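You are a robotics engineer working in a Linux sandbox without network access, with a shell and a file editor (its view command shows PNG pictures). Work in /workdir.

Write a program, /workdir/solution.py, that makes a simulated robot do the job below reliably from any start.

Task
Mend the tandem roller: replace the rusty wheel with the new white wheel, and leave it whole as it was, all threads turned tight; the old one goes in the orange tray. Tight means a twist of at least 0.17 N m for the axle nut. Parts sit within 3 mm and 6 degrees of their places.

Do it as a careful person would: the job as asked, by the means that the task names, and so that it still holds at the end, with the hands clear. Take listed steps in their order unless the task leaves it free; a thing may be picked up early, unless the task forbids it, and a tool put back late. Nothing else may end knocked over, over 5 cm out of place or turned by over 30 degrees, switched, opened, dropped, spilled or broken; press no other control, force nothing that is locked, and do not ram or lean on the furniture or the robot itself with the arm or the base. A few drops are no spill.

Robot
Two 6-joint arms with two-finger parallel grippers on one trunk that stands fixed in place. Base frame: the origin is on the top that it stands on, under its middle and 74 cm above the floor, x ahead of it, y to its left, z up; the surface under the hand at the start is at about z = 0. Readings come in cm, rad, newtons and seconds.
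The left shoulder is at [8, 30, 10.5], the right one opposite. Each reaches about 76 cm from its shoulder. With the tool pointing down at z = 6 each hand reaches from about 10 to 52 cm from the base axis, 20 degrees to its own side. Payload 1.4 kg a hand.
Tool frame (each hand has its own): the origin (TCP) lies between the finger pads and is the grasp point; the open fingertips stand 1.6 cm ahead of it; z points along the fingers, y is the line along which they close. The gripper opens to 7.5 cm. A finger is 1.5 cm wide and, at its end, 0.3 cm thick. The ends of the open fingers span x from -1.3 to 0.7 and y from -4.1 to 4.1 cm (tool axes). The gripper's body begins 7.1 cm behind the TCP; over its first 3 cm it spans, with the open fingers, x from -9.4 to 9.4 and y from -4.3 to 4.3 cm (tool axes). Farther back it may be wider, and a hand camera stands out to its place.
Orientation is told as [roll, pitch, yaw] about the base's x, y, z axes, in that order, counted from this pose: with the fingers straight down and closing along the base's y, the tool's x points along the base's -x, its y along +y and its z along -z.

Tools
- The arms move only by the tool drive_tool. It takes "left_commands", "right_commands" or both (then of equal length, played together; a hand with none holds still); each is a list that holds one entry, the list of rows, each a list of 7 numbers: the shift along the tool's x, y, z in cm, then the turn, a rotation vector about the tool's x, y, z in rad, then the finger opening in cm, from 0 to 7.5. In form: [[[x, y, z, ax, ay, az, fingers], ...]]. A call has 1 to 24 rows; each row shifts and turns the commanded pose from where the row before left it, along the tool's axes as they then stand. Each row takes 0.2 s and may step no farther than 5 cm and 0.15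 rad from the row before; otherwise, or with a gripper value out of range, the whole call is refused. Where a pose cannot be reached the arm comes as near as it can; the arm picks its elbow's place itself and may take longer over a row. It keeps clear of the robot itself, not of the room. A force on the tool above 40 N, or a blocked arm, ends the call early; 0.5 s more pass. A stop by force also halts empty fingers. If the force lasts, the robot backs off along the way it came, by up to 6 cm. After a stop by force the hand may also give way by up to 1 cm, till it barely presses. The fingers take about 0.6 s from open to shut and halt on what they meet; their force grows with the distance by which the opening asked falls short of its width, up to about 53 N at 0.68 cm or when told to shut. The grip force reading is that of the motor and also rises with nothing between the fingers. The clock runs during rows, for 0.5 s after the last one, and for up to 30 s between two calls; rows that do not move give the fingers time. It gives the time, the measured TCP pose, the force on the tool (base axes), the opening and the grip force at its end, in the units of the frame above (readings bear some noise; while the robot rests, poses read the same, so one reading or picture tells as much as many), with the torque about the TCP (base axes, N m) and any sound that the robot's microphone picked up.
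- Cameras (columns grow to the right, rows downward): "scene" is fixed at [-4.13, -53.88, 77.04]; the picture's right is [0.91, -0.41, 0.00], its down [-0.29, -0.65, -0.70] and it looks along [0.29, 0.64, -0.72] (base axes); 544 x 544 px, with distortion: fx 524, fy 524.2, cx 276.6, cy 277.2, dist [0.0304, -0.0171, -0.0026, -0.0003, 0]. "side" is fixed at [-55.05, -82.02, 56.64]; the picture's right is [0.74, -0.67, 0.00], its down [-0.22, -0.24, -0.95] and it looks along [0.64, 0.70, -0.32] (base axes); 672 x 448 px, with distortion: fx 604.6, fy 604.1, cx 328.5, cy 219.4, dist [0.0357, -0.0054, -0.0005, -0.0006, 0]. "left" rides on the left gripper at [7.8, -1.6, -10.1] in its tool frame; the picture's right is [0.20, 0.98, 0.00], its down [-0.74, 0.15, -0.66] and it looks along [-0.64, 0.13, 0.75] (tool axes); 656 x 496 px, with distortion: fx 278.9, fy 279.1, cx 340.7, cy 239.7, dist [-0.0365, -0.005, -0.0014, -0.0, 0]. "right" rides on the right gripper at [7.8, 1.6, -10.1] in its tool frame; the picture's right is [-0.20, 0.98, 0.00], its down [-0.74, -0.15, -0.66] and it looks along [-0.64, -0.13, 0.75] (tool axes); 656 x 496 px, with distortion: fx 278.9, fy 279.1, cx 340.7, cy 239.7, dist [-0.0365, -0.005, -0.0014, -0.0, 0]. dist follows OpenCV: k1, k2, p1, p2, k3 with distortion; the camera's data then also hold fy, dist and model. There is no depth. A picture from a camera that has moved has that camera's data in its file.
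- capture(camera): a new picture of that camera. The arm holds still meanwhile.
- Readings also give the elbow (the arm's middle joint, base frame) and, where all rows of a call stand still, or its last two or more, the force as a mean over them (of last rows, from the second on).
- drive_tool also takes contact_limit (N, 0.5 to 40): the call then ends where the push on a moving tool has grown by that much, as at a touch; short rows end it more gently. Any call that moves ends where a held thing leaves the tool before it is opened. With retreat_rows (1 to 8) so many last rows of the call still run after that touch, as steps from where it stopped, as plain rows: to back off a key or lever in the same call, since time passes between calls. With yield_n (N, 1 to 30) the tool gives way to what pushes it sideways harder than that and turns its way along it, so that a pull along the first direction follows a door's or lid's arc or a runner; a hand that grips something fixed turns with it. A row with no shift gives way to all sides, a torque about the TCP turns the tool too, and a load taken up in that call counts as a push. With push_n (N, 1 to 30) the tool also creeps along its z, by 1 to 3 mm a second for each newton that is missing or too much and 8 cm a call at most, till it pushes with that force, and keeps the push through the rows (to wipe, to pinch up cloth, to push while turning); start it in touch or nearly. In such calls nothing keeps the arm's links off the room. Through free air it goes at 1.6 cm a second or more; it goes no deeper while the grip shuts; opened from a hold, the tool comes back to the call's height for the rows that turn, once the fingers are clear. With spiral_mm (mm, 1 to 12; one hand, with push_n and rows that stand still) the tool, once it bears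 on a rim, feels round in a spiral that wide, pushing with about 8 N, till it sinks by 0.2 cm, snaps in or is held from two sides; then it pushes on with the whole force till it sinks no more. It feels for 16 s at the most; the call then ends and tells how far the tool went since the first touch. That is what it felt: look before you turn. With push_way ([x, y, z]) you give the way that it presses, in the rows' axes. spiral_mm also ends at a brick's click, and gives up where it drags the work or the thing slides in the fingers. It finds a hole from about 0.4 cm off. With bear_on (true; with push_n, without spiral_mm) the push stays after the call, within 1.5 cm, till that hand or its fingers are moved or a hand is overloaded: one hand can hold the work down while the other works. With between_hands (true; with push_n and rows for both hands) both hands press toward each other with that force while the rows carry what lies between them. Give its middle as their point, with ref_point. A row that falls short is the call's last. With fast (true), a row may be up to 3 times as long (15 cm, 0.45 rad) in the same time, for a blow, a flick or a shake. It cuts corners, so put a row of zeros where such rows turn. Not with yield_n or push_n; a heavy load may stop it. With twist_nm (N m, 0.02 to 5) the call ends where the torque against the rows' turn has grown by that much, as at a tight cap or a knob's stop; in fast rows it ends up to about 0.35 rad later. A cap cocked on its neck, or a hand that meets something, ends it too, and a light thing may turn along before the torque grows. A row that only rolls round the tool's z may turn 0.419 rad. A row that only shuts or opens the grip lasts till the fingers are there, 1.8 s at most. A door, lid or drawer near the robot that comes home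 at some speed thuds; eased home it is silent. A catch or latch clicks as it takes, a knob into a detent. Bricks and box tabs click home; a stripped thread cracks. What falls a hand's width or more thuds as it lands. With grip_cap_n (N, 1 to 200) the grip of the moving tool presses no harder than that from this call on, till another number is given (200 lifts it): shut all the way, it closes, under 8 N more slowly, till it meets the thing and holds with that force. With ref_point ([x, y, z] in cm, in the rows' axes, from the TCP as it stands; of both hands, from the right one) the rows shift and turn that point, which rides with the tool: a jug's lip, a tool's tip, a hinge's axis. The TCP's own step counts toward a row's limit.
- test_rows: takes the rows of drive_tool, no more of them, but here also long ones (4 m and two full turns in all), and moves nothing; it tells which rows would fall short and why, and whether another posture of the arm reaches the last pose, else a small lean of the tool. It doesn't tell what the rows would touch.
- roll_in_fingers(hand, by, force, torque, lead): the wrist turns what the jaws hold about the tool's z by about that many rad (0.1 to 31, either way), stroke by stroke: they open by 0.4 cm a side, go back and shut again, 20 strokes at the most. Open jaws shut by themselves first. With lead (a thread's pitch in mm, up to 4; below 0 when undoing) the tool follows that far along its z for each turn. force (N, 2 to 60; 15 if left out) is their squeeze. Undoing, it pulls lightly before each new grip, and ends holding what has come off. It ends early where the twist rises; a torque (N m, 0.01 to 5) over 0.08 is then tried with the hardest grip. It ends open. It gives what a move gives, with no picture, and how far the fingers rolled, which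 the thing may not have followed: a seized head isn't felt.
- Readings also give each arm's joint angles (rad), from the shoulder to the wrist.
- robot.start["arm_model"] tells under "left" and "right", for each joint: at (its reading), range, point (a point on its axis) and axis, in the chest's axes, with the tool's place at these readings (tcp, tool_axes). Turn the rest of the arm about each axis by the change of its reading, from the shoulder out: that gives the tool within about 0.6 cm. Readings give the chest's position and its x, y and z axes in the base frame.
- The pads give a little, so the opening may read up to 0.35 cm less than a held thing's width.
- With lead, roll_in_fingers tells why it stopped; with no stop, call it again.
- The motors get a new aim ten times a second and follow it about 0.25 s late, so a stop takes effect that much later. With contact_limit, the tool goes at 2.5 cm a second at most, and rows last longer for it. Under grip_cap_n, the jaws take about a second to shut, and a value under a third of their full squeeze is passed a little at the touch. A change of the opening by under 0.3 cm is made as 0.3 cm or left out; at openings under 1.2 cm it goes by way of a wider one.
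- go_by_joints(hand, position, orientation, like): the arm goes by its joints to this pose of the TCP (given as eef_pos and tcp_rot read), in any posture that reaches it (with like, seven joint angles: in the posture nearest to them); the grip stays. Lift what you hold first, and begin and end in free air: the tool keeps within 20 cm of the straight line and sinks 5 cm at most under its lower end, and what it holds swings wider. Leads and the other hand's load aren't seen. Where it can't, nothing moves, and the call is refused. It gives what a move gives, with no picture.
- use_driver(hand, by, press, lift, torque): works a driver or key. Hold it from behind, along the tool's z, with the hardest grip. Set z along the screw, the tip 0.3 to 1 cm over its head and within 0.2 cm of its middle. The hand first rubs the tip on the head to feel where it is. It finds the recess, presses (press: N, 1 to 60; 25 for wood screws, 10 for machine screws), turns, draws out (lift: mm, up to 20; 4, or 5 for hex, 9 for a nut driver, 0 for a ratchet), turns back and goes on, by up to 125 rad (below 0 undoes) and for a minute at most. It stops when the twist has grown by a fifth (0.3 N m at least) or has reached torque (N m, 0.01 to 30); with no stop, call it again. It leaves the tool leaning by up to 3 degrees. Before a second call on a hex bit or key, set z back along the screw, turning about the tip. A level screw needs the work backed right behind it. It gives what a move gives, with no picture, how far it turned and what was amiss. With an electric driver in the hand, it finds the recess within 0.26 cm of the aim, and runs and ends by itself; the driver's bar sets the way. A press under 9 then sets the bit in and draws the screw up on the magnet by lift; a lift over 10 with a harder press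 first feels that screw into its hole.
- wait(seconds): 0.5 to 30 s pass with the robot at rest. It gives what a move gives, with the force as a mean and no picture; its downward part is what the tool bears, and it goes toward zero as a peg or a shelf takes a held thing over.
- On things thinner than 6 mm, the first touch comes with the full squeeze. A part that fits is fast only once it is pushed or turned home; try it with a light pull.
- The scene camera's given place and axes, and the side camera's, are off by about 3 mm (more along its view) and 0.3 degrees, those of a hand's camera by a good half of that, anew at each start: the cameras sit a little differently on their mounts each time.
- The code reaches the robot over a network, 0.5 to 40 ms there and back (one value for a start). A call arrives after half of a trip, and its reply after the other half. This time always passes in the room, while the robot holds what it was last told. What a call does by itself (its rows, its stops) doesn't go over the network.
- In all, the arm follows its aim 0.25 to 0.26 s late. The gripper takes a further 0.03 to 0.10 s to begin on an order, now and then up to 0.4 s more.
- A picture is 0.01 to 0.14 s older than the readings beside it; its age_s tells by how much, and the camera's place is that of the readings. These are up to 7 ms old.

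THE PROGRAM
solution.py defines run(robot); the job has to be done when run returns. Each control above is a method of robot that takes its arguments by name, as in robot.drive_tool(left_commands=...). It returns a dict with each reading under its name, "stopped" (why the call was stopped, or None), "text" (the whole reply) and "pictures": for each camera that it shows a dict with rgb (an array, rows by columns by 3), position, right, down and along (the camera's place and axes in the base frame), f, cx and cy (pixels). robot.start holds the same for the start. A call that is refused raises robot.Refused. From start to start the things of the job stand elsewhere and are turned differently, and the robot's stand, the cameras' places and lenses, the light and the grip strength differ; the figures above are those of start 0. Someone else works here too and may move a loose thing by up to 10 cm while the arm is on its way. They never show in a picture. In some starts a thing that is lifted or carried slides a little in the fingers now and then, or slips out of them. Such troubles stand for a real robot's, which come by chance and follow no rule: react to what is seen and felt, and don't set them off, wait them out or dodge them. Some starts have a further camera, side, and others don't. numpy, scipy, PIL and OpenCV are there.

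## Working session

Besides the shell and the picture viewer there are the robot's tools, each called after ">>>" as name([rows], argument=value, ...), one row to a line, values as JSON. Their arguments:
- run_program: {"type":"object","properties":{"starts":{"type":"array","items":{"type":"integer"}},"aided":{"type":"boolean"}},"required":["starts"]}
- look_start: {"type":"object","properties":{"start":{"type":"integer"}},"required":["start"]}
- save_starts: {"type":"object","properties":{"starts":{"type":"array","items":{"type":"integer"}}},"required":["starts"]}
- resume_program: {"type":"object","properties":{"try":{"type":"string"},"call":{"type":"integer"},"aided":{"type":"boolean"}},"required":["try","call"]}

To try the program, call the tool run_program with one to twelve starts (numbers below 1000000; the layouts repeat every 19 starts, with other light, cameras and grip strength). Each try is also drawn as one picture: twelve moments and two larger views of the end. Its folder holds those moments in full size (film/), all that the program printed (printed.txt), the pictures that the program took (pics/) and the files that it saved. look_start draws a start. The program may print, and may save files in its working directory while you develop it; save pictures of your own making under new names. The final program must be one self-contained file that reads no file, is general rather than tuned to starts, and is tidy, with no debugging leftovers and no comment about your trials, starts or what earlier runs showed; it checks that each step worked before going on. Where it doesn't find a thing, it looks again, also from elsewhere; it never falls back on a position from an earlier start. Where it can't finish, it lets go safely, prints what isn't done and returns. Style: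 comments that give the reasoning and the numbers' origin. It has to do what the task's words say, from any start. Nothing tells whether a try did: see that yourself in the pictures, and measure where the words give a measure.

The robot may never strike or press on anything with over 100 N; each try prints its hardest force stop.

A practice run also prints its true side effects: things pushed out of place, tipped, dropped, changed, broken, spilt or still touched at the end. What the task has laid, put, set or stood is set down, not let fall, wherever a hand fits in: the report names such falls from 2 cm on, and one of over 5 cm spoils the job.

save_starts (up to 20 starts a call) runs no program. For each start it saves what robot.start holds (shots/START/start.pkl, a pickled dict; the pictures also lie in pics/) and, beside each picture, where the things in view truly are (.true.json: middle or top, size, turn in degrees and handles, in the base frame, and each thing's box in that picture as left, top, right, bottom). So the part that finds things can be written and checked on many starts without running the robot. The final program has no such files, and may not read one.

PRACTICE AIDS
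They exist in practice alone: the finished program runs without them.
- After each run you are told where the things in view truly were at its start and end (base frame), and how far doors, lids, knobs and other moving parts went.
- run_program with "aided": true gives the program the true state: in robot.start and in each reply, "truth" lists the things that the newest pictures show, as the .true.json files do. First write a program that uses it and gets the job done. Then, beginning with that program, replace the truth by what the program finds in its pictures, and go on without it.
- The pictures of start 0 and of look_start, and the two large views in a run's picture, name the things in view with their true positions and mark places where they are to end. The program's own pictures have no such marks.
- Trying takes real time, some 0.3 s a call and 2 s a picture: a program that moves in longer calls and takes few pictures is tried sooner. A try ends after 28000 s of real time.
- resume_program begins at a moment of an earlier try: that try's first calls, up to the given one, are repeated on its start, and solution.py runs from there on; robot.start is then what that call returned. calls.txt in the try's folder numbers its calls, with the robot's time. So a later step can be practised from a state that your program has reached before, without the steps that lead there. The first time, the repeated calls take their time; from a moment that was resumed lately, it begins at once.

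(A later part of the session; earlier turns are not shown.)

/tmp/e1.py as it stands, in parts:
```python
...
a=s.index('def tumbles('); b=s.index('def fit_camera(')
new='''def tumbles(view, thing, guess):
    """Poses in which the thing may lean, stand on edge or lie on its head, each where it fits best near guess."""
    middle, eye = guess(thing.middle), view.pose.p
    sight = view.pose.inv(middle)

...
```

View /workdir/tmp/seq.png

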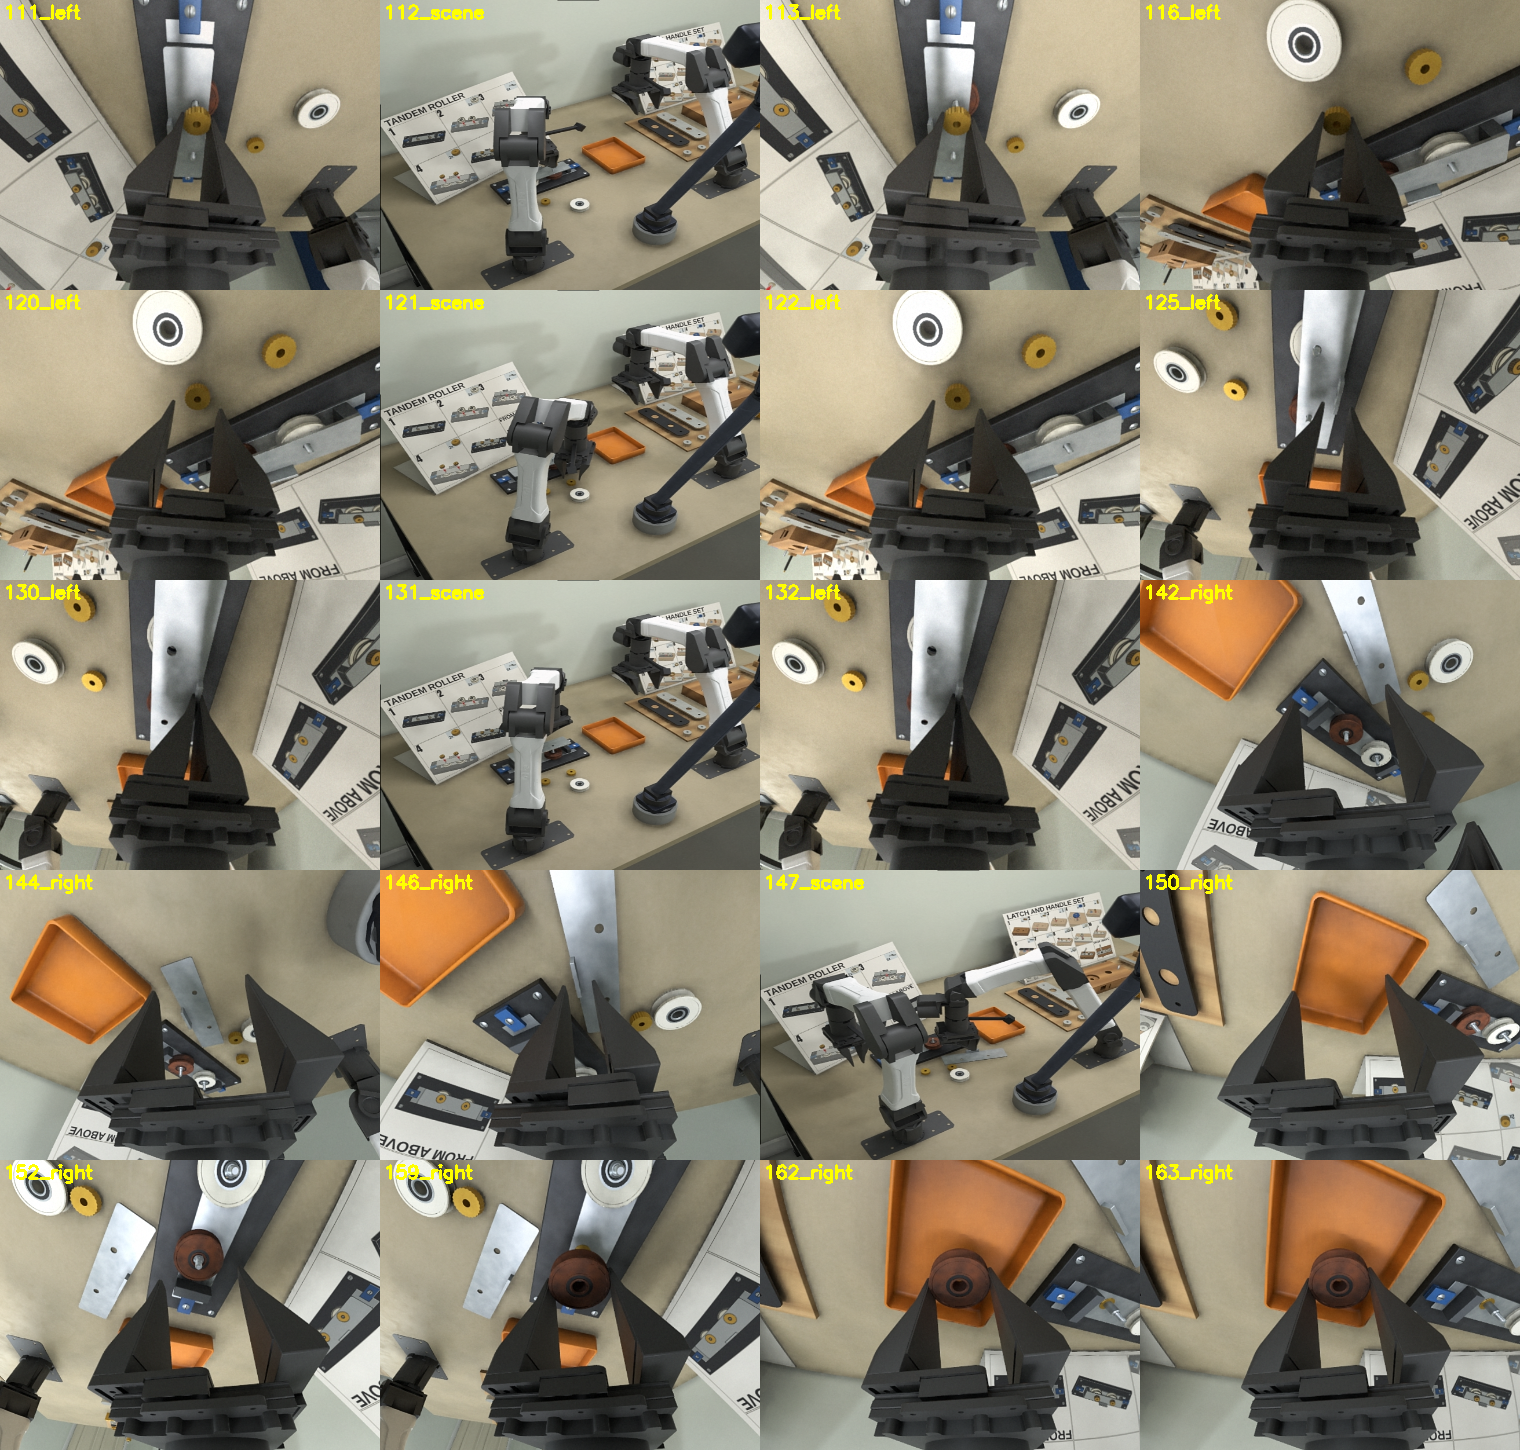

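>>> run_program(starts=[571,572,573,575,578,580,584,585,588,9001,77777,123456])

```text
start 571: the program ran to its end; ended at 729 s after 397 calls; force stops 0; side effects: none; picture: runs/050_start571/film.png
truly, at the start (base frame, cm): white wheel middle [37.8, 9.6, 2.4], turned -90.0 degrees; white wheel middle [26.7, 9.3, 0.8], turned -147.0 degrees; side plate middle [38.5, 6.0, 4.1], turned -90.0 degrees; axle nut middle [37.8, 9.6, 4.2], turned -90.0 degrees; axle nut middle [37.8, 2.4, 4.2], turned -90.0 degrees; rusty wheel middle [37.8, 2.4, 2.4], turned -90.0 degrees; orange tray top [37.8, -17.5, 0.4], turned -90.0 degrees; plate gasket middle [40.8, -38.5, 2.0], turned 0.0 degrees; orange tray middle [37.8, -17.5, 1.5], turned -90.0 degrees; parts board middle [38.8, -41.5, 0.9], turned -90.0 degrees; plate nut middle [27.0, -35.7, 1.5], turned -90.0 degrees; backplate middle [40.8, -45.7, 2.1], turned 0.0 degrees; plate nut middle [27.0, -41.3, 1.5], turned -90.0 degrees; thumb turn middle [27.0, -47.1, 1.9], turned -90.0 degrees; leaflet middle [61.5, -1.4, 13.3], turned -91.0 degrees; door offcut middle [42.8, -64.0, 3.2], turned -90.0 degrees
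truly, at the end (base frame, cm): white wheel middle [37.8, 9.6, 2.4], turned -90.0 degrees; white wheel middle [37.8, 2.4, 2.4], turned -38.0 degrees; side plate middle [38.5, 5.9, 4.1], turned -90.0 degrees; axle nut middle [37.8, 9.6, 4.2], turned -97.0 degrees; axle nut middle [37.8, 2.4, 4.2], turned -17.0 degrees; rusty wheel middle [37.6, -17.6, 1.2], turned -15.0 degrees; orange tray top [37.8, -17.5, 0.4], turned -90.0 degrees; plate gasket middle [40.8, -38.5, 2.0], turned 0.0 degrees; parts board middle [38.8, -41.5, 0.9], turned -90.0 degrees; orange tray middle [37.8, -17.5, 1.5], turned -90.0 degrees; plate nut middle [27.0, -35.7, 1.5], turned -90.0 degrees; backplate middle [40.8, -45.7, 2.1], turned 0.0 degrees; plate nut middle [27.0, -41.3, 1.5], turned -90.0 degrees; thumb turn middle [27.0, -47.1, 1.9], turned -90.0 degrees; door offcut middle [42.8, -64.0, 3.2], turned -90.0 degrees; leaflet middle [61.5, -1.4, 13.3], turned -91.0 degrees
Trouble: the right hand stopped in row 5 (right hand): the held thing left the tool; the commanded pose is now the measured one.
The roller is mended.

start 572: the program ran to its end; ended at 705 s after 358 calls; force stops 0; side effects: none; picture: runs/050_start572/film.png
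truly, at the start (base frame, cm): white wheel middle [27.8, 4.6, 2.4], turned -90.0 degrees; white wheel middle [12.4, 9.2, 0.8], turned 175.0 degrees; side plate middle [28.5, 1.0, 4.1], turned -90.0 degrees; axle nut middle [27.8, 4.6, 4.2], turned -90.0 degrees; axle nut middle [27.8, -2.6, 4.2], turned -90.0 degrees; rusty wheel middle [27.8, -2.6, 2.4], turned -90.0 degrees; orange tray top [27.8, -22.5, 0.4], turned -90.0 degrees; orange tray middle [27.8, -22.5, 1.5], turned -90.0 degrees; leaflet middle [50.8, 13.8, 13.3], turned -90.0 degrees; plate gasket middle [30.8, -43.5, 2.0], turned 0.0 degrees; parts board middle [28.8, -46.5, 0.9], turned -90.0 degrees; backplate middle [30.8, -50.7, 2.1], turned 0.0 degrees; plate nut middle [17.0, -40.7, 1.5], turned -90.0 degrees; plate nut middle [17.0, -46.3, 1.5], turned -90.0 degrees; thumb turn middle [17.0, -52.1, 1.9], turned -90.0 degrees; door offcut middle [32.8, -69.0, 3.2], turned -90.0 degrees
truly, at the end (base frame, cm): white wheel middle [27.8, 4.6, 2.4], turned -90.0 degrees; white wheel middle [27.8, -2.6, 2.4], turned 130.0 degrees; side plate middle [28.6, 0.9, 4.1], turned -90.0 degrees; axle nut middle [27.8, 4.6, 4.2], turned -32.0 degrees; axle nut middle [27.8, -2.6, 4.2], turned -68.0 degrees; rusty wheel middle [27.8, -22.5, 1.2], turned -135.0 degrees; orange tray top [27.8, -22.5, 0.4], turned -90.0 degrees; orange tray middle [27.8, -22.5, 1.5], turned -90.0 degrees; plate gasket middle [30.8, -43.5, 2.0], turned 0.0 degrees; leaflet middle [50.8, 13.8, 13.3], turned -90.0 degrees; parts board middle [28.8, -46.5, 0.9], turned -90.0 degrees; backplate middle [30.8, -50.7, 2.1], turned 0.0 degrees; plate nut middle [17.0, -40.7, 1.5], turned -90.0 degrees; plate nut middle [17.0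, -46.3, 1.5], turned -90.0 degrees; thumb turn middle [17.0, -52.1, 1.9], turned -90.0 degrees; door offcut middle [32.8, -69.0, 3.2], turned -90.0 degrees
The roller is mended.

start 573: the program ran to its end; ended at 645 s after 306 calls; force stops 0; side effects: none; picture: runs/050_start573/film.png
truly, at the start (base frame, cm): white wheel middle [32.8, 4.6, 2.4], turned -90.0 degrees; white wheel middle [13.1, 2.0, 0.8], turned 92.0 degrees; side plate middle [33.5, 1.0, 4.1], turned -90.0 degrees; axle nut middle [32.8, 4.6, 4.2], turned -90.0 degrees; axle nut middle [32.8, -2.6, 4.2], turned -90.0 degrees; rusty wheel middle [32.8, -2.6, 2.4], turned -90.0 degrees; orange tray top [32.8, -22.5, 0.4], turned -90.0 degrees; orange tray middle [32.8, -22.5, 1.5], turned -90.0 degrees; plate gasket middle [35.8, -43.5, 2.0], turned 0.0 degrees; parts board middle [33.8, -46.5, 0.9], turned -90.0 degrees; plate nut middle [22.0, -40.7, 1.5], turned -90.0 degrees; backplate middle [35.8, -50.7, 2.1], turned 0.0 degrees; leaflet middle [54.3, 7.4, 13.3], turned -85.0 degrees; door offcut middle [37.8, -69.0, 3.2], turned -90.0 degrees; leaflet middle [58.9, -69.0, 13.3], turned -90.0 degrees
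truly, at the end (base frame, cm): white wheel middle [32.8, 4.6, 2.4], turned -90.0 degrees; white wheel middle [32.8, -2.6, 2.4], turned -43.0 degrees; side plate middle [33.6, 1.0, 4.1], turned -90.0 degrees; axle nut middle [32.8, 4.6, 4.2], turned -33.0 degrees; axle nut middle [32.8, -2.6, 4.2], turned -70.0 degrees; rusty wheel middle [32.8, -22.4, 1.2], turned -14.0 degrees; orange tray top [32.8, -22.5, 0.4], turned -90.0 degrees; orange tray middle [32.8, -22.5, 1.5], turned -90.0 degrees; plate gasket middle [35.8, -43.5, 2.0], turned 0.0 degrees; parts board middle [33.8, -46.5, 0.9], turned -90.0 degrees; plate nut middle [22.0, -40.7, 1.5], turned -90.0 degrees; backplate middle [35.8, -50.7, 2.1], turned 0.0 degrees; leaflet middle [54.3, 7.4, 13.3], turned -85.0 degrees; door offcut middle [37.8, -69.0, 3.2], turned -90.0 degrees; leaflet middle [58.9, -69.0, 13.3], turned -90.0 degrees
The roller is mended.

start 575: the program ran to its end; ended at 723 s after 388 calls; force stops 0; side effects: none; picture: runs/050_start575/film.png
truly, at the start (base frame, cm): white wheel middle [27.8, 4.6, 2.4], turned -90.0 degrees; white wheel middle [35.9, 10.5, 0.8], turned 82.0 degrees; side plate middle [28.5, 1.0, 4.1], turned -90.0 degrees; axle nut middle [27.8, 4.6, 4.2], turned -90.0 degrees; axle nut middle [27.8, -2.6, 4.2], turned -90.0 degrees; rusty wheel middle [27.8, -2.6, 2.4], turned -90.0 degrees; orange tray top [27.8, -22.5, 0.4], turned -90.0 degrees; orange tray middle [27.8, -22.5, 1.5], turned -90.0 degrees; plate gasket middle [30.8, -43.5, 2.0], turned 0.0 degrees; parts board middle [28.8, -46.5, 0.9], turned -90.0 degrees; backplate middle [30.8, -50.7, 2.1], turned 0.0 degrees; leaflet middle [53.2, 2.9, 13.3], turned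 -89.0 degrees; door offcut middle [32.8, -69.0, 3.2], turned -90.0 degrees; leaflet middle [53.9, -69.0, 13.3], turned -90.0 degrees
truly, at the end (base frame, cm): white wheel middle [27.8, 4.6, 2.4], turned -90.0 degrees; white wheel middle [27.8, -2.6, 2.4], turned 22.0 degrees; side plate middle [28.5, 1.0, 4.1], turned -90.0 degrees; axle nut middle [27.8, 4.6, 4.2], turned -28.0 degrees; axle nut middle [27.8, -2.6, 4.2], turned -26.0 degrees; rusty wheel middle [27.5, -22.7, 1.2], turned -141.0 degrees; orange tray top [27.8, -22.5, 0.4], turned -90.0 degrees; orange tray middle [27.8, -22.5, 1.5], turned -90.0 degrees; plate gasket middle [30.8, -43.5, 2.0], turned 0.0 degrees; parts board middle [28.8, -46.5, 0.9], turned -90.0 degrees; backplate middle [30.8, -50.7, 2.1], turned 0.0 degrees; leaflet middle [53.2, 2.9, 13.3], turned -89.0 degrees; thumb turn middle [17.0, -52.1, 1.9], turned -90.0 degrees; leaflet middle [53.9, -69.0, 13.3], turned -90.0 degrees; door offcut middle [32.8, -69.0, 3.2], turned -90.0 degrees
The roller is mended.

start 578: the program ran to its end; ended at 672 s after 331 calls; force stops 0; side effects: none; picture: runs/050_start578/film.png
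truly, at the start (base frame, cm): white wheel middle [32.8, 4.6, 2.4], turned -90.0 degrees; white wheel middle [22.0, 16.6, 0.8], turned 46.0 degrees; side plate middle [33.5, 1.0, 4.1], turned -90.0 degrees; axle nut middle [32.8, 4.6, 4.2], turned -90.0 degrees; axle nut middle [32.8, -2.6, 4.2], turned -90.0 degrees; rusty wheel middle [32.8, -2.6, 2.4], turned -90.0 degrees; orange tray top [32.8, -22.5, 0.4], turned -90.0 degrees; orange tray middle [32.8, -22.5, 1.5], turned -90.0 degrees; plate gasket middle [35.8, -43.5, 2.0], turned 0.0 degrees; parts board middle [33.8, -46.5, 0.9], turned -90.0 degrees; plate nut middle [22.0, -40.7, 1.5], turned -90.0 degrees; backplate middle [35.8, -50.7, 2.1], turned 0.0 degrees; plate nut middle [22.0, -46.3, 1.5], turned -90.0 degrees; leaflet middle [57.4, 6.4, 13.3], turned -97.0 degrees; door offcut middle [37.8, -69.0, 3.2], turned -90.0 degrees; leaflet middle [58.9, -69.0, 13.3], turned -90.0 degrees
truly, at the end (base frame, cm): white wheel middle [32.8, 4.6, 2.4], turned -90.0 degrees; white wheel middle [32.8, -2.6, 2.4], turned 136.0 degrees; side plate middle [33.5, 1.0, 4.1], turned -90.0 degrees; axle nut middle [32.8, 4.6, 4.2], turned -50.0 degrees; axle nut middle [32.8, -2.6, 4.2], turned 51.0 degrees; rusty wheel middle [32.8, -22.7, 1.2], turned -150.0 degrees; orange tray top [32.8, -22.5, 0.4], turned -90.0 degrees; orange tray middle [32.8, -22.5, 1.5], turned -90.0 degrees; plate gasket middle [35.8, -43.5, 2.0], turned 0.0 degrees; parts board middle [33.8, -46.5, 0.9], turned -90.0 degrees; plate nut middle [22.0, -40.7, 1.5], turned -90.0 degrees; backplate middle [35.8, -50.7, 2.1], turned 0.0 degrees; plate nut middle [22.0, -46.3, 1.5], turned -90.0 degrees; leaflet middle [57.4, 6.4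, 13.3], turned -97.0 degrees; thumb turn middle [22.0, -52.1, 1.9], turned -90.0 degrees; door offcut middle [37.8, -69.0, 3.2], turned -90.0 degrees
The roller is mended.

start 580: the program ran to its end; ended at 709 s after 345 calls; force stops 0; side effects: none; picture: runs/050_start580/film.png
truly, at the start (base frame, cm): white wheel middle [37.8, 9.6, 2.4], turned -90.0 degrees; white wheel middle [25.5, 11.7, 0.8], turned 63.0 degrees; side plate middle [38.5, 6.0, 4.1], turned -90.0 degrees; axle nut middle [37.8, 9.6, 4.2], turned -90.0 degrees; axle nut middle [37.8, 2.4, 4.2], turned -90.0 degrees; rusty wheel middle [37.8, 2.4, 2.4], turned -90.0 degrees; orange tray top [37.8, -17.5, 0.4], turned -90.0 degrees; plate gasket middle [40.8, -38.5, 2.0], turned 0.0 degrees; orange tray middle [37.8, -17.5, 1.5], turned -90.0 degrees; parts board middle [38.8, -41.5, 0.9], turned -90.0 degrees; plate nut middle [27.0, -35.7, 1.5], turned -90.0 degrees; backplate middle [40.8, -45.7, 2.1], turned 0.0 degrees; leaflet middle [56.1, 17.3, 13.3], turned -91.0 degrees; plate nut middle [27.0, -41.3, 1.5], turned -90.0 degrees; thumb turn middle [27.0, -47.1, 1.9], turned -90.0 degrees; door offcut middle [42.8, -64.0, 3.2], turned -90.0 degrees
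truly, at the end (base frame, cm): white wheel middle [37.8, 9.6, 2.4], turned -90.0 degrees; white wheel middle [37.8, 2.4, 2.4], turned 2.0 degrees; side plate middle [38.6, 5.9, 4.1], turned -90.0 degrees; axle nut middle [37.8, 9.6, 4.2], turned -70.0 degrees; axle nut middle [37.8, 2.4, 4.2], turned -171.0 degrees; rusty wheel middle [38.0, -17.6, 1.2], turned -8.0 degrees; orange tray top [37.8, -17.5, 0.4], turned -90.0 degrees; plate gasket middle [40.8, -38.5, 2.0], turned 0.0 degrees; parts board middle [38.8, -41.5, 0.9], turned -90.0 degrees; plate nut middle [27.0, -35.7, 1.5], turned -90.0 degrees; orange tray middle [37.8, -17.5, 1.5], turned -90.0 degrees; backplate middle [40.8, -45.7, 2.1], turned 0.0 degrees; plate nut middle [27.0, -41.3, 1.5], turned -90.0 degrees; leaflet middle [56.1, 17.3, 13.3], turned -91.0 degrees; thumb turn middle [27.0, -47.1, 1.9], turned -90.0 degrees; door offcut middle [42.8, -64.0, 3.2], turned -90.0 degrees
Trouble: the left hand stopped in row 6 (left hand): the held thing left the tool; the commanded pose is now the measured one.
The roller is mended.

start 584: the program ran to its end; ended at 661 s after 345 calls; force stops 0; side effects: none; picture: runs/050_start584/film.png
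truly, at the start (base frame, cm): white wheel middle [27.8, 9.6, 2.4], turned -90.0 degrees; white wheel middle [22.0, 30.0, 0.8], turned -60.0 degrees; side plate middle [28.5, 6.0, 4.1], turned -90.0 degrees; axle nut middle [27.8, 9.6, 4.2], turned -90.0 degrees; axle nut middle [27.8, 2.4, 4.2], turned -90.0 degrees; rusty wheel middle [27.8, 2.4, 2.4], turned -90.0 degrees; orange tray top [27.8, -17.5, 0.4], turned -90.0 degrees; plate gasket middle [30.8, -38.5, 2.0], turned 0.0 degrees; parts board middle [28.8, -41.5, 0.9], turned -90.0 degrees; orange tray middle [27.8, -17.5, 1.5], turned -90.0 degrees; backplate middle [30.8, -45.7, 2.1], turned 0.0 degrees; plate nut middle [17.0, -35.7, 1.5], turned -90.0 degrees; plate nut middle [17.0, -41.3, 1.5], turned -90.0 degrees; thumb turn middle [17.0, -47.1, 1.9], turned -90.0 degrees; leaflet middle [47.6, 3.3, 13.3], turned -90.0 degrees; door offcut middle [32.8, -64.0, 3.2], turned -90.0 degrees
truly, at the end (base frame, cm): white wheel middle [27.8, 9.6, 2.4], turned -90.0 degrees; white wheel middle [27.8, 2.4, 2.4], turned -60.0 degrees; side plate middle [28.5, 6.0, 4.1], turned -90.0 degrees; axle nut middle [27.8, 9.6, 4.2], turned 130.0 degrees; axle nut middle [27.8, 2.4, 4.2], turned 0.0 degrees; rusty wheel middle [27.8, -17.5, 1.2], turned -120.0 degrees; orange tray top [27.8, -17.5, 0.4], turned -90.0 degrees; plate gasket middle [30.8, -38.5, 2.0], turned 0.0 degrees; parts board middle [28.8, -41.5, 0.9], turned -90.0 degrees; orange tray middle [27.8, -17.5, 1.5], turned -90.0 degrees; backplate middle [30.8, -45.7, 2.1], turned 0.0 degrees; plate nut middle [17.0, -35.7, 1.5], turned -90.0 degrees; plate nut middle [17.0, -41.3, 1.5], turned -90.0 degrees; leaflet middle [47.6, 3.3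, 13.3], turned -90.0 degrees; thumb turn middle [17.0, -47.1, 1.9], turned -90.0 degrees; leaflet middle [53.9, -64.0, 13.3], turned -90.0 degrees
The roller is mended.

start 585: the program ran to its end; ended at 714 s after 371 calls; force stops 0; side effects: none; picture: runs/050_start585/film.png
truly, at the start (base frame, cm): white wheel middle [32.8, 4.6, 2.4], turned -90.0 degrees; white wheel middle [25.5, -7.5, 0.8], turned -108.0 degrees; side plate middle [33.5, 1.0, 4.1], turned -90.0 degrees; axle nut middle [32.8, 4.6, 4.2], turned -90.0 degrees; axle nut middle [32.8, -2.6, 4.2], turned -90.0 degrees; rusty wheel middle [32.8, -2.6, 2.4], turned -90.0 degrees; orange tray top [32.8, -22.5, 0.4], turned -90.0 degrees; orange tray middle [32.8, -22.5, 1.5], turned -90.0 degrees; plate gasket middle [35.8, -43.5, 2.0], turned 0.0 degrees; parts board middle [33.8, -46.5, 0.9], turned -90.0 degrees; plate nut middle [22.0, -40.7, 1.5], turned -90.0 degrees; backplate middle [35.8, -50.7, 2.1], turned 0.0 degrees; leaflet middle [54.8, 9.5, 13.3], turned -89.0 degrees; plate nut middle [22.0, -46.3, 1.5], turned -90.0 degrees; door offcut middle [37.8, -69.0, 3.2], turned -90.0 degrees; leaflet middle [58.9, -69.0, 13.3], turned -90.0 degrees
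truly, at the end (base frame, cm): white wheel middle [32.8, 4.6, 2.4], turned -90.0 degrees; white wheel middle [32.8, -2.6, 2.4], turned 8.0 degrees; side plate middle [33.5, 1.0, 4.1], turned -90.0 degrees; axle nut middle [32.8, 4.6, 4.2], turned -31.0 degrees; axle nut middle [32.8, -2.6, 4.2], turned 78.0 degrees; rusty wheel middle [32.6, -22.6, 1.2], turned -136.0 degrees; orange tray top [32.8, -22.5, 0.4], turned -90.0 degrees; orange tray middle [32.8, -22.5, 1.5], turned -90.0 degrees; plate gasket middle [35.8, -43.5, 2.0], turned 0.0 degrees; parts board middle [33.8, -46.5, 0.9], turned -90.0 degrees; plate nut middle [22.0, -40.7, 1.5], turned -90.0 degrees; backplate middle [35.8, -50.7, 2.1], turned 0.0 degrees; leaflet middle [54.8, 9.5, 13.3], turned -89.0 degrees; plate nut middle [22.0, -46.3, 1.5], turned -90.0 degrees; door offcut middle [37.8, -69.0, 3.2], turned -90.0 degrees; leaflet middle [58.9, -69.0, 13.3], turned -90.0 degrees
Trouble: the right hand stopped in row 7 (right hand): the held thing left the tool; the commanded pose is now the measured one.
The roller is mended.

start 588: the program ran to its end; ended at 637 s after 311 calls; force stops 0; side effects: none; picture: runs/050_start588/film.png
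truly, at the start (base frame, cm): white wheel middle [27.8, 9.6, 2.4], turned -90.0 degrees; white wheel middle [16.4, 13.4, 0.8], turned -51.0 degrees; side plate middle [28.5, 6.0, 4.1], turned -90.0 degrees; axle nut middle [27.8, 9.6, 4.2], turned -90.0 degrees; axle nut middle [27.8, 2.4, 4.2], turned -90.0 degrees; rusty wheel middle [27.8, 2.4, 2.4], turned -90.0 degrees; orange tray top [27.8, -17.5, 0.4], turned -90.0 degrees; plate gasket middle [30.8, -38.5, 2.0], turned 0.0 degrees; parts board middle [28.8, -41.5, 0.9], turned -90.0 degrees; orange tray middle [27.8, -17.5, 1.5], turned -90.0 degrees; backplate middle [30.8, -45.7, 2.1], turned 0.0 degrees; leaflet middle [48.9, 16.2, 13.3], turned -75.0 degrees; plate nut middle [17.0, -35.7, 1.5], turned -90.0 degrees; door offcut middle [32.8, -64.0, 3.2], turned -90.0 degrees; leaflet middle [53.9, -64.0, 13.3], turned -90.0 degrees
truly, at the end (base frame, cm): white wheel middle [27.8, 9.6, 2.4], turned -90.0 degrees; white wheel middle [27.8, 2.5, 2.4], turned -82.0 degrees; side plate middle [28.5, 6.0, 4.1], turned -90.0 degrees; axle nut middle [27.8, 9.6, 4.2], turned 3.0 degrees; axle nut middle [27.8, 2.4, 4.2], turned 33.0 degrees; rusty wheel middle [27.7, -17.6, 1.2], turned -120.0 degrees; orange tray top [27.8, -17.5, 0.4], turned -90.0 degrees; plate gasket middle [30.8, -38.5, 2.0], turned 0.0 degrees; parts board middle [28.8, -41.5, 0.9], turned -90.0 degrees; orange tray middle [27.8, -17.5, 1.5], turned -90.0 degrees; backplate middle [30.8, -45.7, 2.1], turned 0.0 degrees; leaflet middle [48.9, 16.2, 13.3], turned -75.0 degrees; plate nut middle [17.0, -35.7, 1.5], turned -90.0 degrees; door offcut middle [32.8, -64.0, 3.2], turned -90.0 degrees; leaflet middle [53.9, -64.0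, 13.3], turned -90.0 degrees
The roller is mended.

start 9001: the program ran to its end; ended at 739 s after 369 calls; force stops 0; side effects: none; picture: runs/050_start9001/film.png
truly, at the start (base frame, cm): white wheel middle [27.8, 9.6, 2.4], turned -90.0 degrees; white wheel middle [22.0, 30.0, 0.8], turned -60.0 degrees; side plate middle [28.5, 6.0, 4.1], turned -90.0 degrees; axle nut middle [27.8, 9.6, 4.2], turned -90.0 degrees; axle nut middle [27.8, 2.4, 4.2], turned -90.0 degrees; rusty wheel middle [27.8, 2.4, 2.4], turned -90.0 degrees; orange tray top [27.8, -17.5, 0.4], turned -90.0 degrees; plate gasket middle [30.8, -38.5, 2.0], turned 0.0 degrees; parts board middle [28.8, -41.5, 0.9], turned -90.0 degrees; orange tray middle [27.8, -17.5, 1.5], turned -90.0 degrees; backplate middle [30.8, -45.7, 2.1], turned 0.0 degrees; plate nut middle [17.0, -35.7, 1.5], turned -90.0 degrees; plate nut middle [17.0, -41.3, 1.5], turned -90.0 degrees; thumb turn middle [17.0, -47.1, 1.9], turned -90.0 degrees; leaflet middle [47.6, 3.3, 13.3], turned -90.0 degrees; door offcut middle [32.8, -64.0, 3.2], turned -90.0 degrees
truly, at the end (base frame, cm): white wheel middle [27.8, 9.6, 2.4], turned -90.0 degrees; white wheel middle [27.8, 2.4, 2.4], turned -165.0 degrees; side plate middle [28.6, 5.9, 4.1], turned -90.0 degrees; axle nut middle [27.8, 9.6, 4.2], turned 123.0 degrees; axle nut middle [27.8, 2.4, 4.2], turned -22.0 degrees; rusty wheel middle [27.8, -17.5, 1.2], turned -120.0 degrees; orange tray top [27.8, -17.5, 0.4], turned -90.0 degrees; plate gasket middle [30.8, -38.5, 2.0], turned 0.0 degrees; orange tray middle [27.8, -17.5, 1.5], turned -90.0 degrees; parts board middle [28.8, -41.5, 0.9], turned -90.0 degrees;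 backplate middle [30.8, -45.7, 2.1], turned 0.0 degrees; plate nut middle [17.0, -35.7, 1.5], turned -90.0 degrees; plate nut middle [17.0, -41.3, 1.5], turned -90.0 degrees; leaflet middle [47.6, 3.3, 13.3], turned -90.0 degrees; thumb turn middle [17.0, -47.1, 1.9], turned -90.0 degrees; leaflet middle [53.9, -64.0, 13.3], turned -90.0 degrees
Trouble: the left hand stopped in row 16 (left hand): the held thing left the tool; the commanded pose is now the measured one.
The roller is mended.

start 77777: the program ran to its end; ended at 686 s after 345 calls; force stops 0; side effects: none; picture: runs/050_start77777/film.png
truly, at the start (base frame, cm): white wheel middle [37.8, 9.6, 2.4], turned -90.0 degrees; white wheel middle [25.5, 11.7, 0.8], turned 63.0 degrees; side plate middle [38.5, 6.0, 4.1], turned -90.0 degrees; axle nut middle [37.8, 9.6, 4.2], turned -90.0 degrees; axle nut middle [37.8, 2.4, 4.2], turned -90.0 degrees; rusty wheel middle [37.8, 2.4, 2.4], turned -90.0 degrees; orange tray top [37.8, -17.5, 0.4], turned -90.0 degrees; plate gasket middle [40.8, -38.5, 2.0], turned 0.0 degrees; orange tray middle [37.8, -17.5, 1.5], turned -90.0 degrees; parts board middle [38.8, -41.5, 0.9], turned -90.0 degrees; plate nut middle [27.0, -35.7, 1.5], turned -90.0 degrees; backplate middle [40.8, -45.7, 2.1], turned 0.0 degrees; leaflet middle [56.1, 17.3, 13.3], turned -91.0 degrees; plate nut middle [27.0, -41.3, 1.5], turned -90.0 degrees; thumb turn middle [27.0, -47.1, 1.9], turned -90.0 degrees; door offcut middle [42.8, -64.0, 3.2], turned -90.0 degrees
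truly, at the end (base frame, cm): white wheel middle [37.8, 9.6, 2.4], turned -90.0 degrees; white wheel middle [37.8, 2.4, 2.4], turned 2.0 degrees; side plate middle [38.5, 5.9, 4.1], turned -90.0 degrees; axle nut middle [37.8, 9.6, 4.2], turned -43.0 degrees; axle nut middle [37.8, 2.4, 4.2], turned -10.0 degrees; rusty wheel middle [37.7, -17.6, 1.2], turned 150.0 degrees; orange tray top [37.8, -17.5, 0.4], turned -90.0 degrees; plate gasket middle [40.8, -38.5, 2.0], turned 0.0 degrees; parts board middle [38.8, -41.5, 0.9], turned -90.0 degrees; orange tray middle [37.8, -17.5, 1.5], turned -90.0 degrees; plate nut middle [27.0, -35.7, 1.5], turned -90.0 degrees; backplate middle [40.8, -45.7, 2.1], turned 0.0 degrees; leaflet middle [56.1, 17.3, 13.3], turned -91.0 degrees; plate nut middle [27.0, -41.3, 1.5], turned -90.0 degrees; thumb turn middle [27.0, -47.1, 1.9], turned -90.0 degrees; door offcut middle [42.8, -64.0, 3.2], turned -90.0 degrees
Trouble: the right hand stopped in row 1 (right hand): the held thing left the tool; the commanded pose is now the measured one.
The roller is mended.

start 123456: the program ran to its end; ended at 660 s after 319 calls; force stops 0; side effects: none; picture: runs/050_start123456/film.png
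truly, at the start (base frame, cm): white wheel middle [27.8, 4.6, 2.4], turned -90.0 degrees; white wheel middle [19.9, 23.0, 0.8], turned -100.0 degrees; side plate middle [28.5, 1.0, 4.1], turned -90.0 degrees; axle nut middle [27.8, 4.6, 4.2], turned -90.0 degrees; axle nut middle [27.8, -2.6, 4.2], turned -90.0 degrees; rusty wheel middle [27.8, -2.6, 2.4], turned -90.0 degrees; orange tray top [27.8, -22.5, 0.4], turned -90.0 degrees; orange tray middle [27.8, -22.5, 1.5], turned -90.0 degrees; plate gasket middle [30.8, -43.5, 2.0], turned 0.0 degrees; parts board middle [28.8, -46.5, 0.9], turned -90.0 degrees; backplate middle [30.8, -50.7, 2.1], turned 0.0 degrees; plate nut middle [17.0, -40.7, 1.5], turned -90.0 degrees; plate nut middle [17.0, -46.3, 1.5], turned -90.0 degrees; leaflet middle [51.3, -0.5, 13.3], turned -92.0 degrees; thumb turn middle [17.0, -52.1, 1.9], turned -90.0 degrees; door offcut middle [32.8, -69.0, 3.2], turned -90.0 degrees
truly, at the end (base frame, cm): white wheel middle [27.8, 4.6, 2.4], turned -90.0 degrees; white wheel middle [27.8, -2.6, 2.4], turned 157.0 degrees; side plate middle [28.6, 1.1, 4.1], turned -90.0 degrees; axle nut middle [27.8, 4.6, 4.2], turned 70.0 degrees; axle nut middle [27.8, -2.6, 4.2], turned -54.0 degrees; rusty wheel middle [27.9, -22.7, 1.2], turned -135.0 degrees; orange tray top [27.8, -22.5, 0.4], turned -90.0 degrees; orange tray middle [27.8, -22.5, 1.5], turned -90.0 degrees; plate gasket middle [30.8, -43.5, 2.0], turned 0.0 degrees; parts board middle [28.8, -46.5, 0.9], turned -90.0 degrees; backplate middle [30.8, -50.7, 2.1], turned 0.0 degrees; plate nut middle [17.0, -40.7, 1.5], turned -90.0 degrees; plate nut middle [17.0, -46.3, 1.5], turned -90.0 degrees; leaflet middle [51.3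, -0.5, 13.3], turned -92.0 degrees; thumb turn middle [17.0, -52.1, 1.9], turned -90.0 degrees; door offcut middle [32.8, -69.0, 3.2], turned -90.0 degrees
The roller is mended.
```

```bash
cd /workdir && cat > tmp/slips.py <<'EOF'
import cv2, glob, numpy as np, re
rows=[]
for s in (571,580,585,9001,77777):
    d=f'runs/050_start{s}'
    calls=[l.split() for l in open(d+'/calls.txt') if re.match(r'\d+ ',l)]
    # a slip shows as two go_by_joints in a row (anchor after the stop, anchor in recover)
    k=[int(a[0]) for a,b in zip(calls,calls[1:]) if a[3]=='go_by_joints' and b[3]=='go_by_joints']
    ncap=[sum(c[3]=='capture' for c in calls[:n]) for n in k]
    fs=[f for f in sorted(glob.glob(d+'/pics/*.png')) if not f.split('/')[-1].startswith('000')]
    print(s,k,ncap,len(fs))
    n=ncap[0]
    ims=[]
    for f in fs[n-1:n+3]:
        im=cv2.resize(cv2.imread(f),(380,290)); cv2.putText(im,f'{s} '+f.split('/')[-1][:-4],(3,18),0,.6,(0,255,255),2); ims.append(im)
    rows.append(np.hstack(ims))
cv2.imwrite('tmp/slips.png',np.vstack(rows))
ims=[]
for d in sorted(glob.glob('runs/049_start*'))+sorted(glob.glob('runs/050_start*')):
    f=sorted(glob.glob(d+'/pics/*.png'))[-1]
    im=cv2.resize(cv2.imread(f)[20:380,120:560],(264,216)); cv2.putText(im,d.split('start')[-1],(3,18),0,.6,(0,255,255),2); ims.append(im)
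cv2.imwrite('tmp/ends.png',np.vstack([np.hstack(ims[i:i+6]) for i in range(0,24,6)]))
EOF
python tmp/slips.py; cmp solution.py runs/050_start571/solution.py && cmp solution.py runs/049_start500/solution.py && echo same
```

```text
571 [176] [47] 100
580 [191] [58] 90
585 [168] [43] 87
9001 [79] [21] 97
77777 [141] [36] 84
same
```

View /workdir/tmp/slips.png

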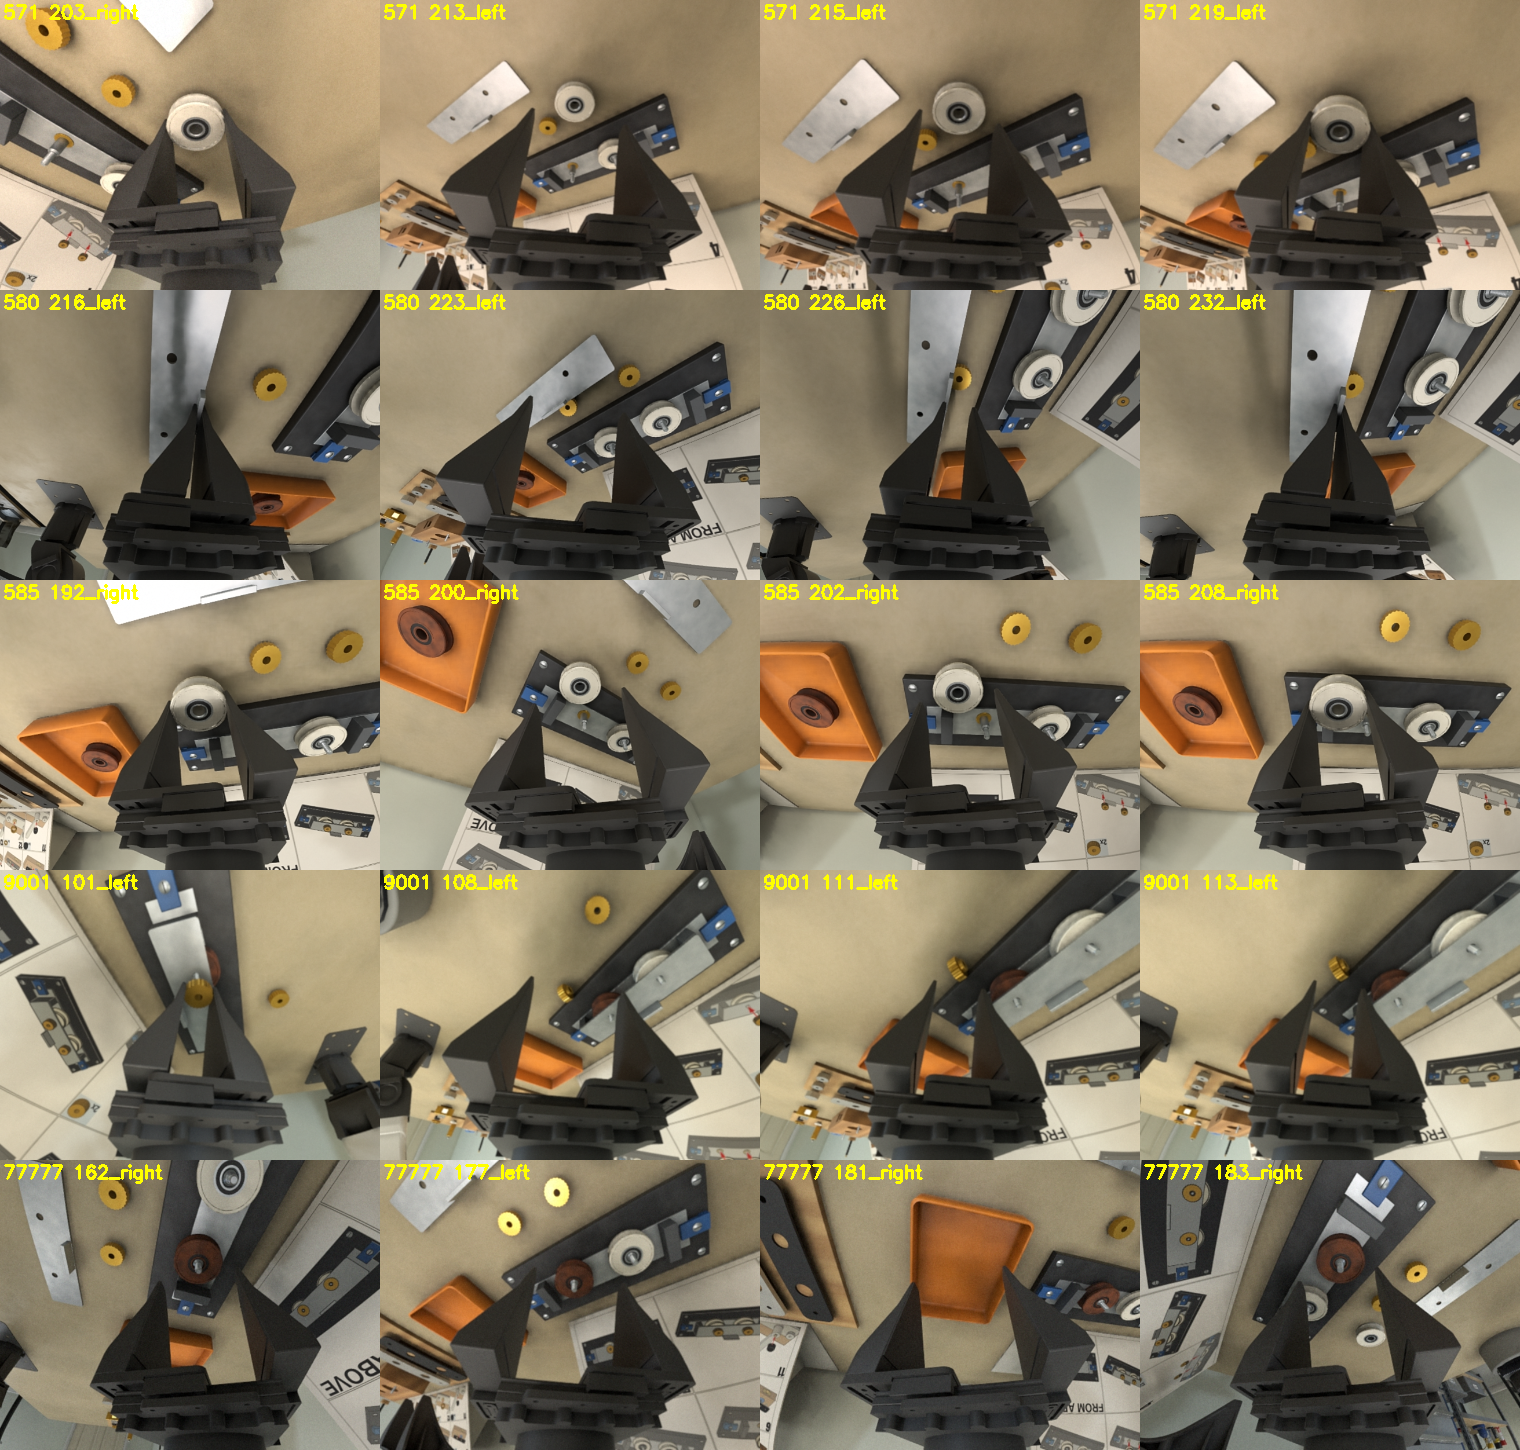

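View /workdir/tmp/ends.png

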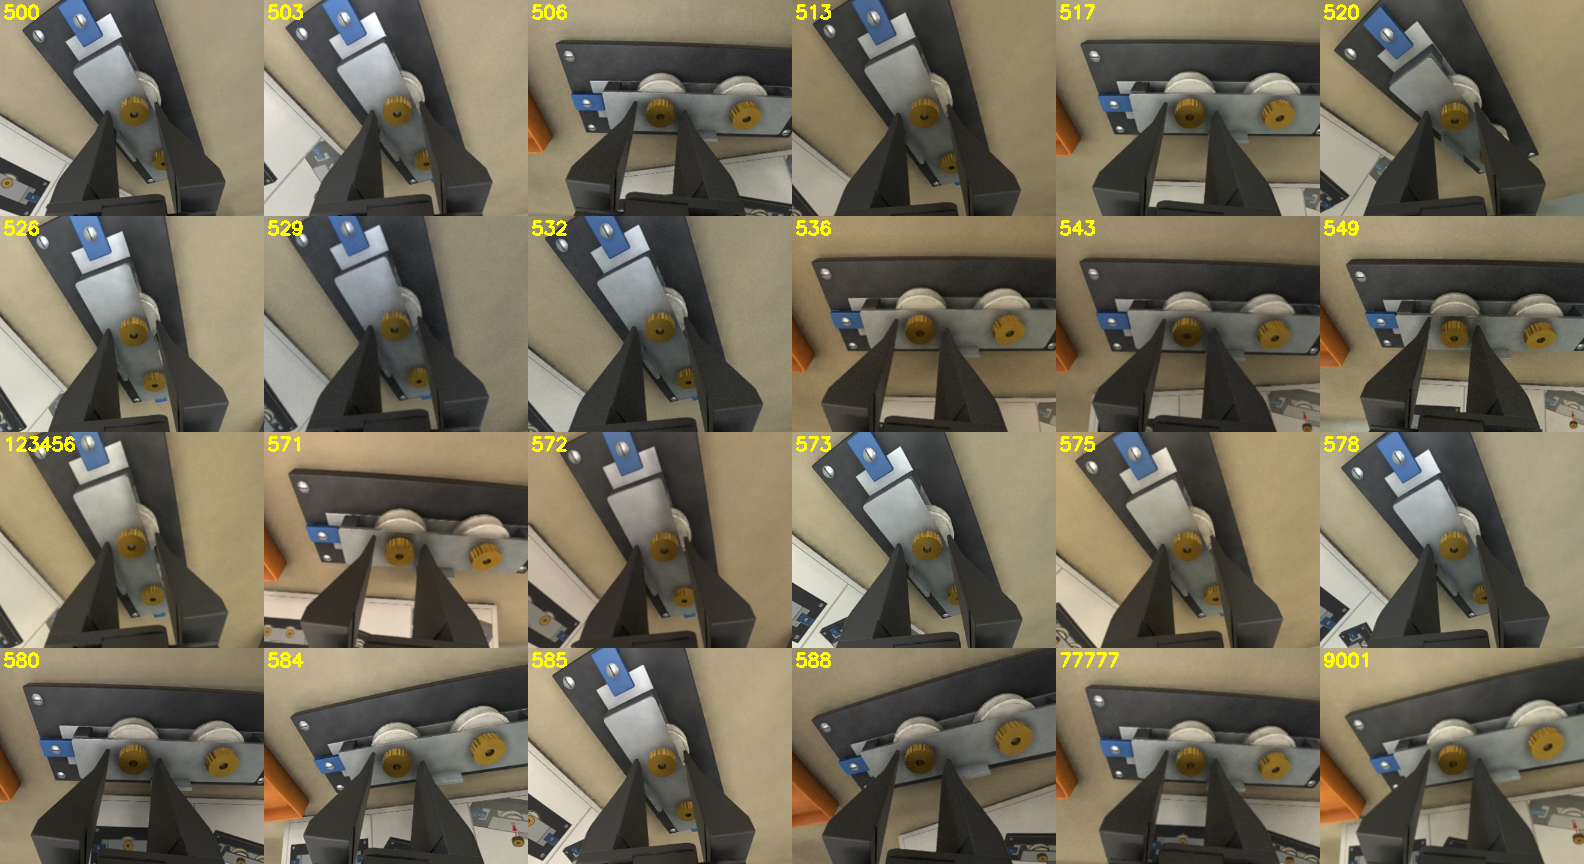

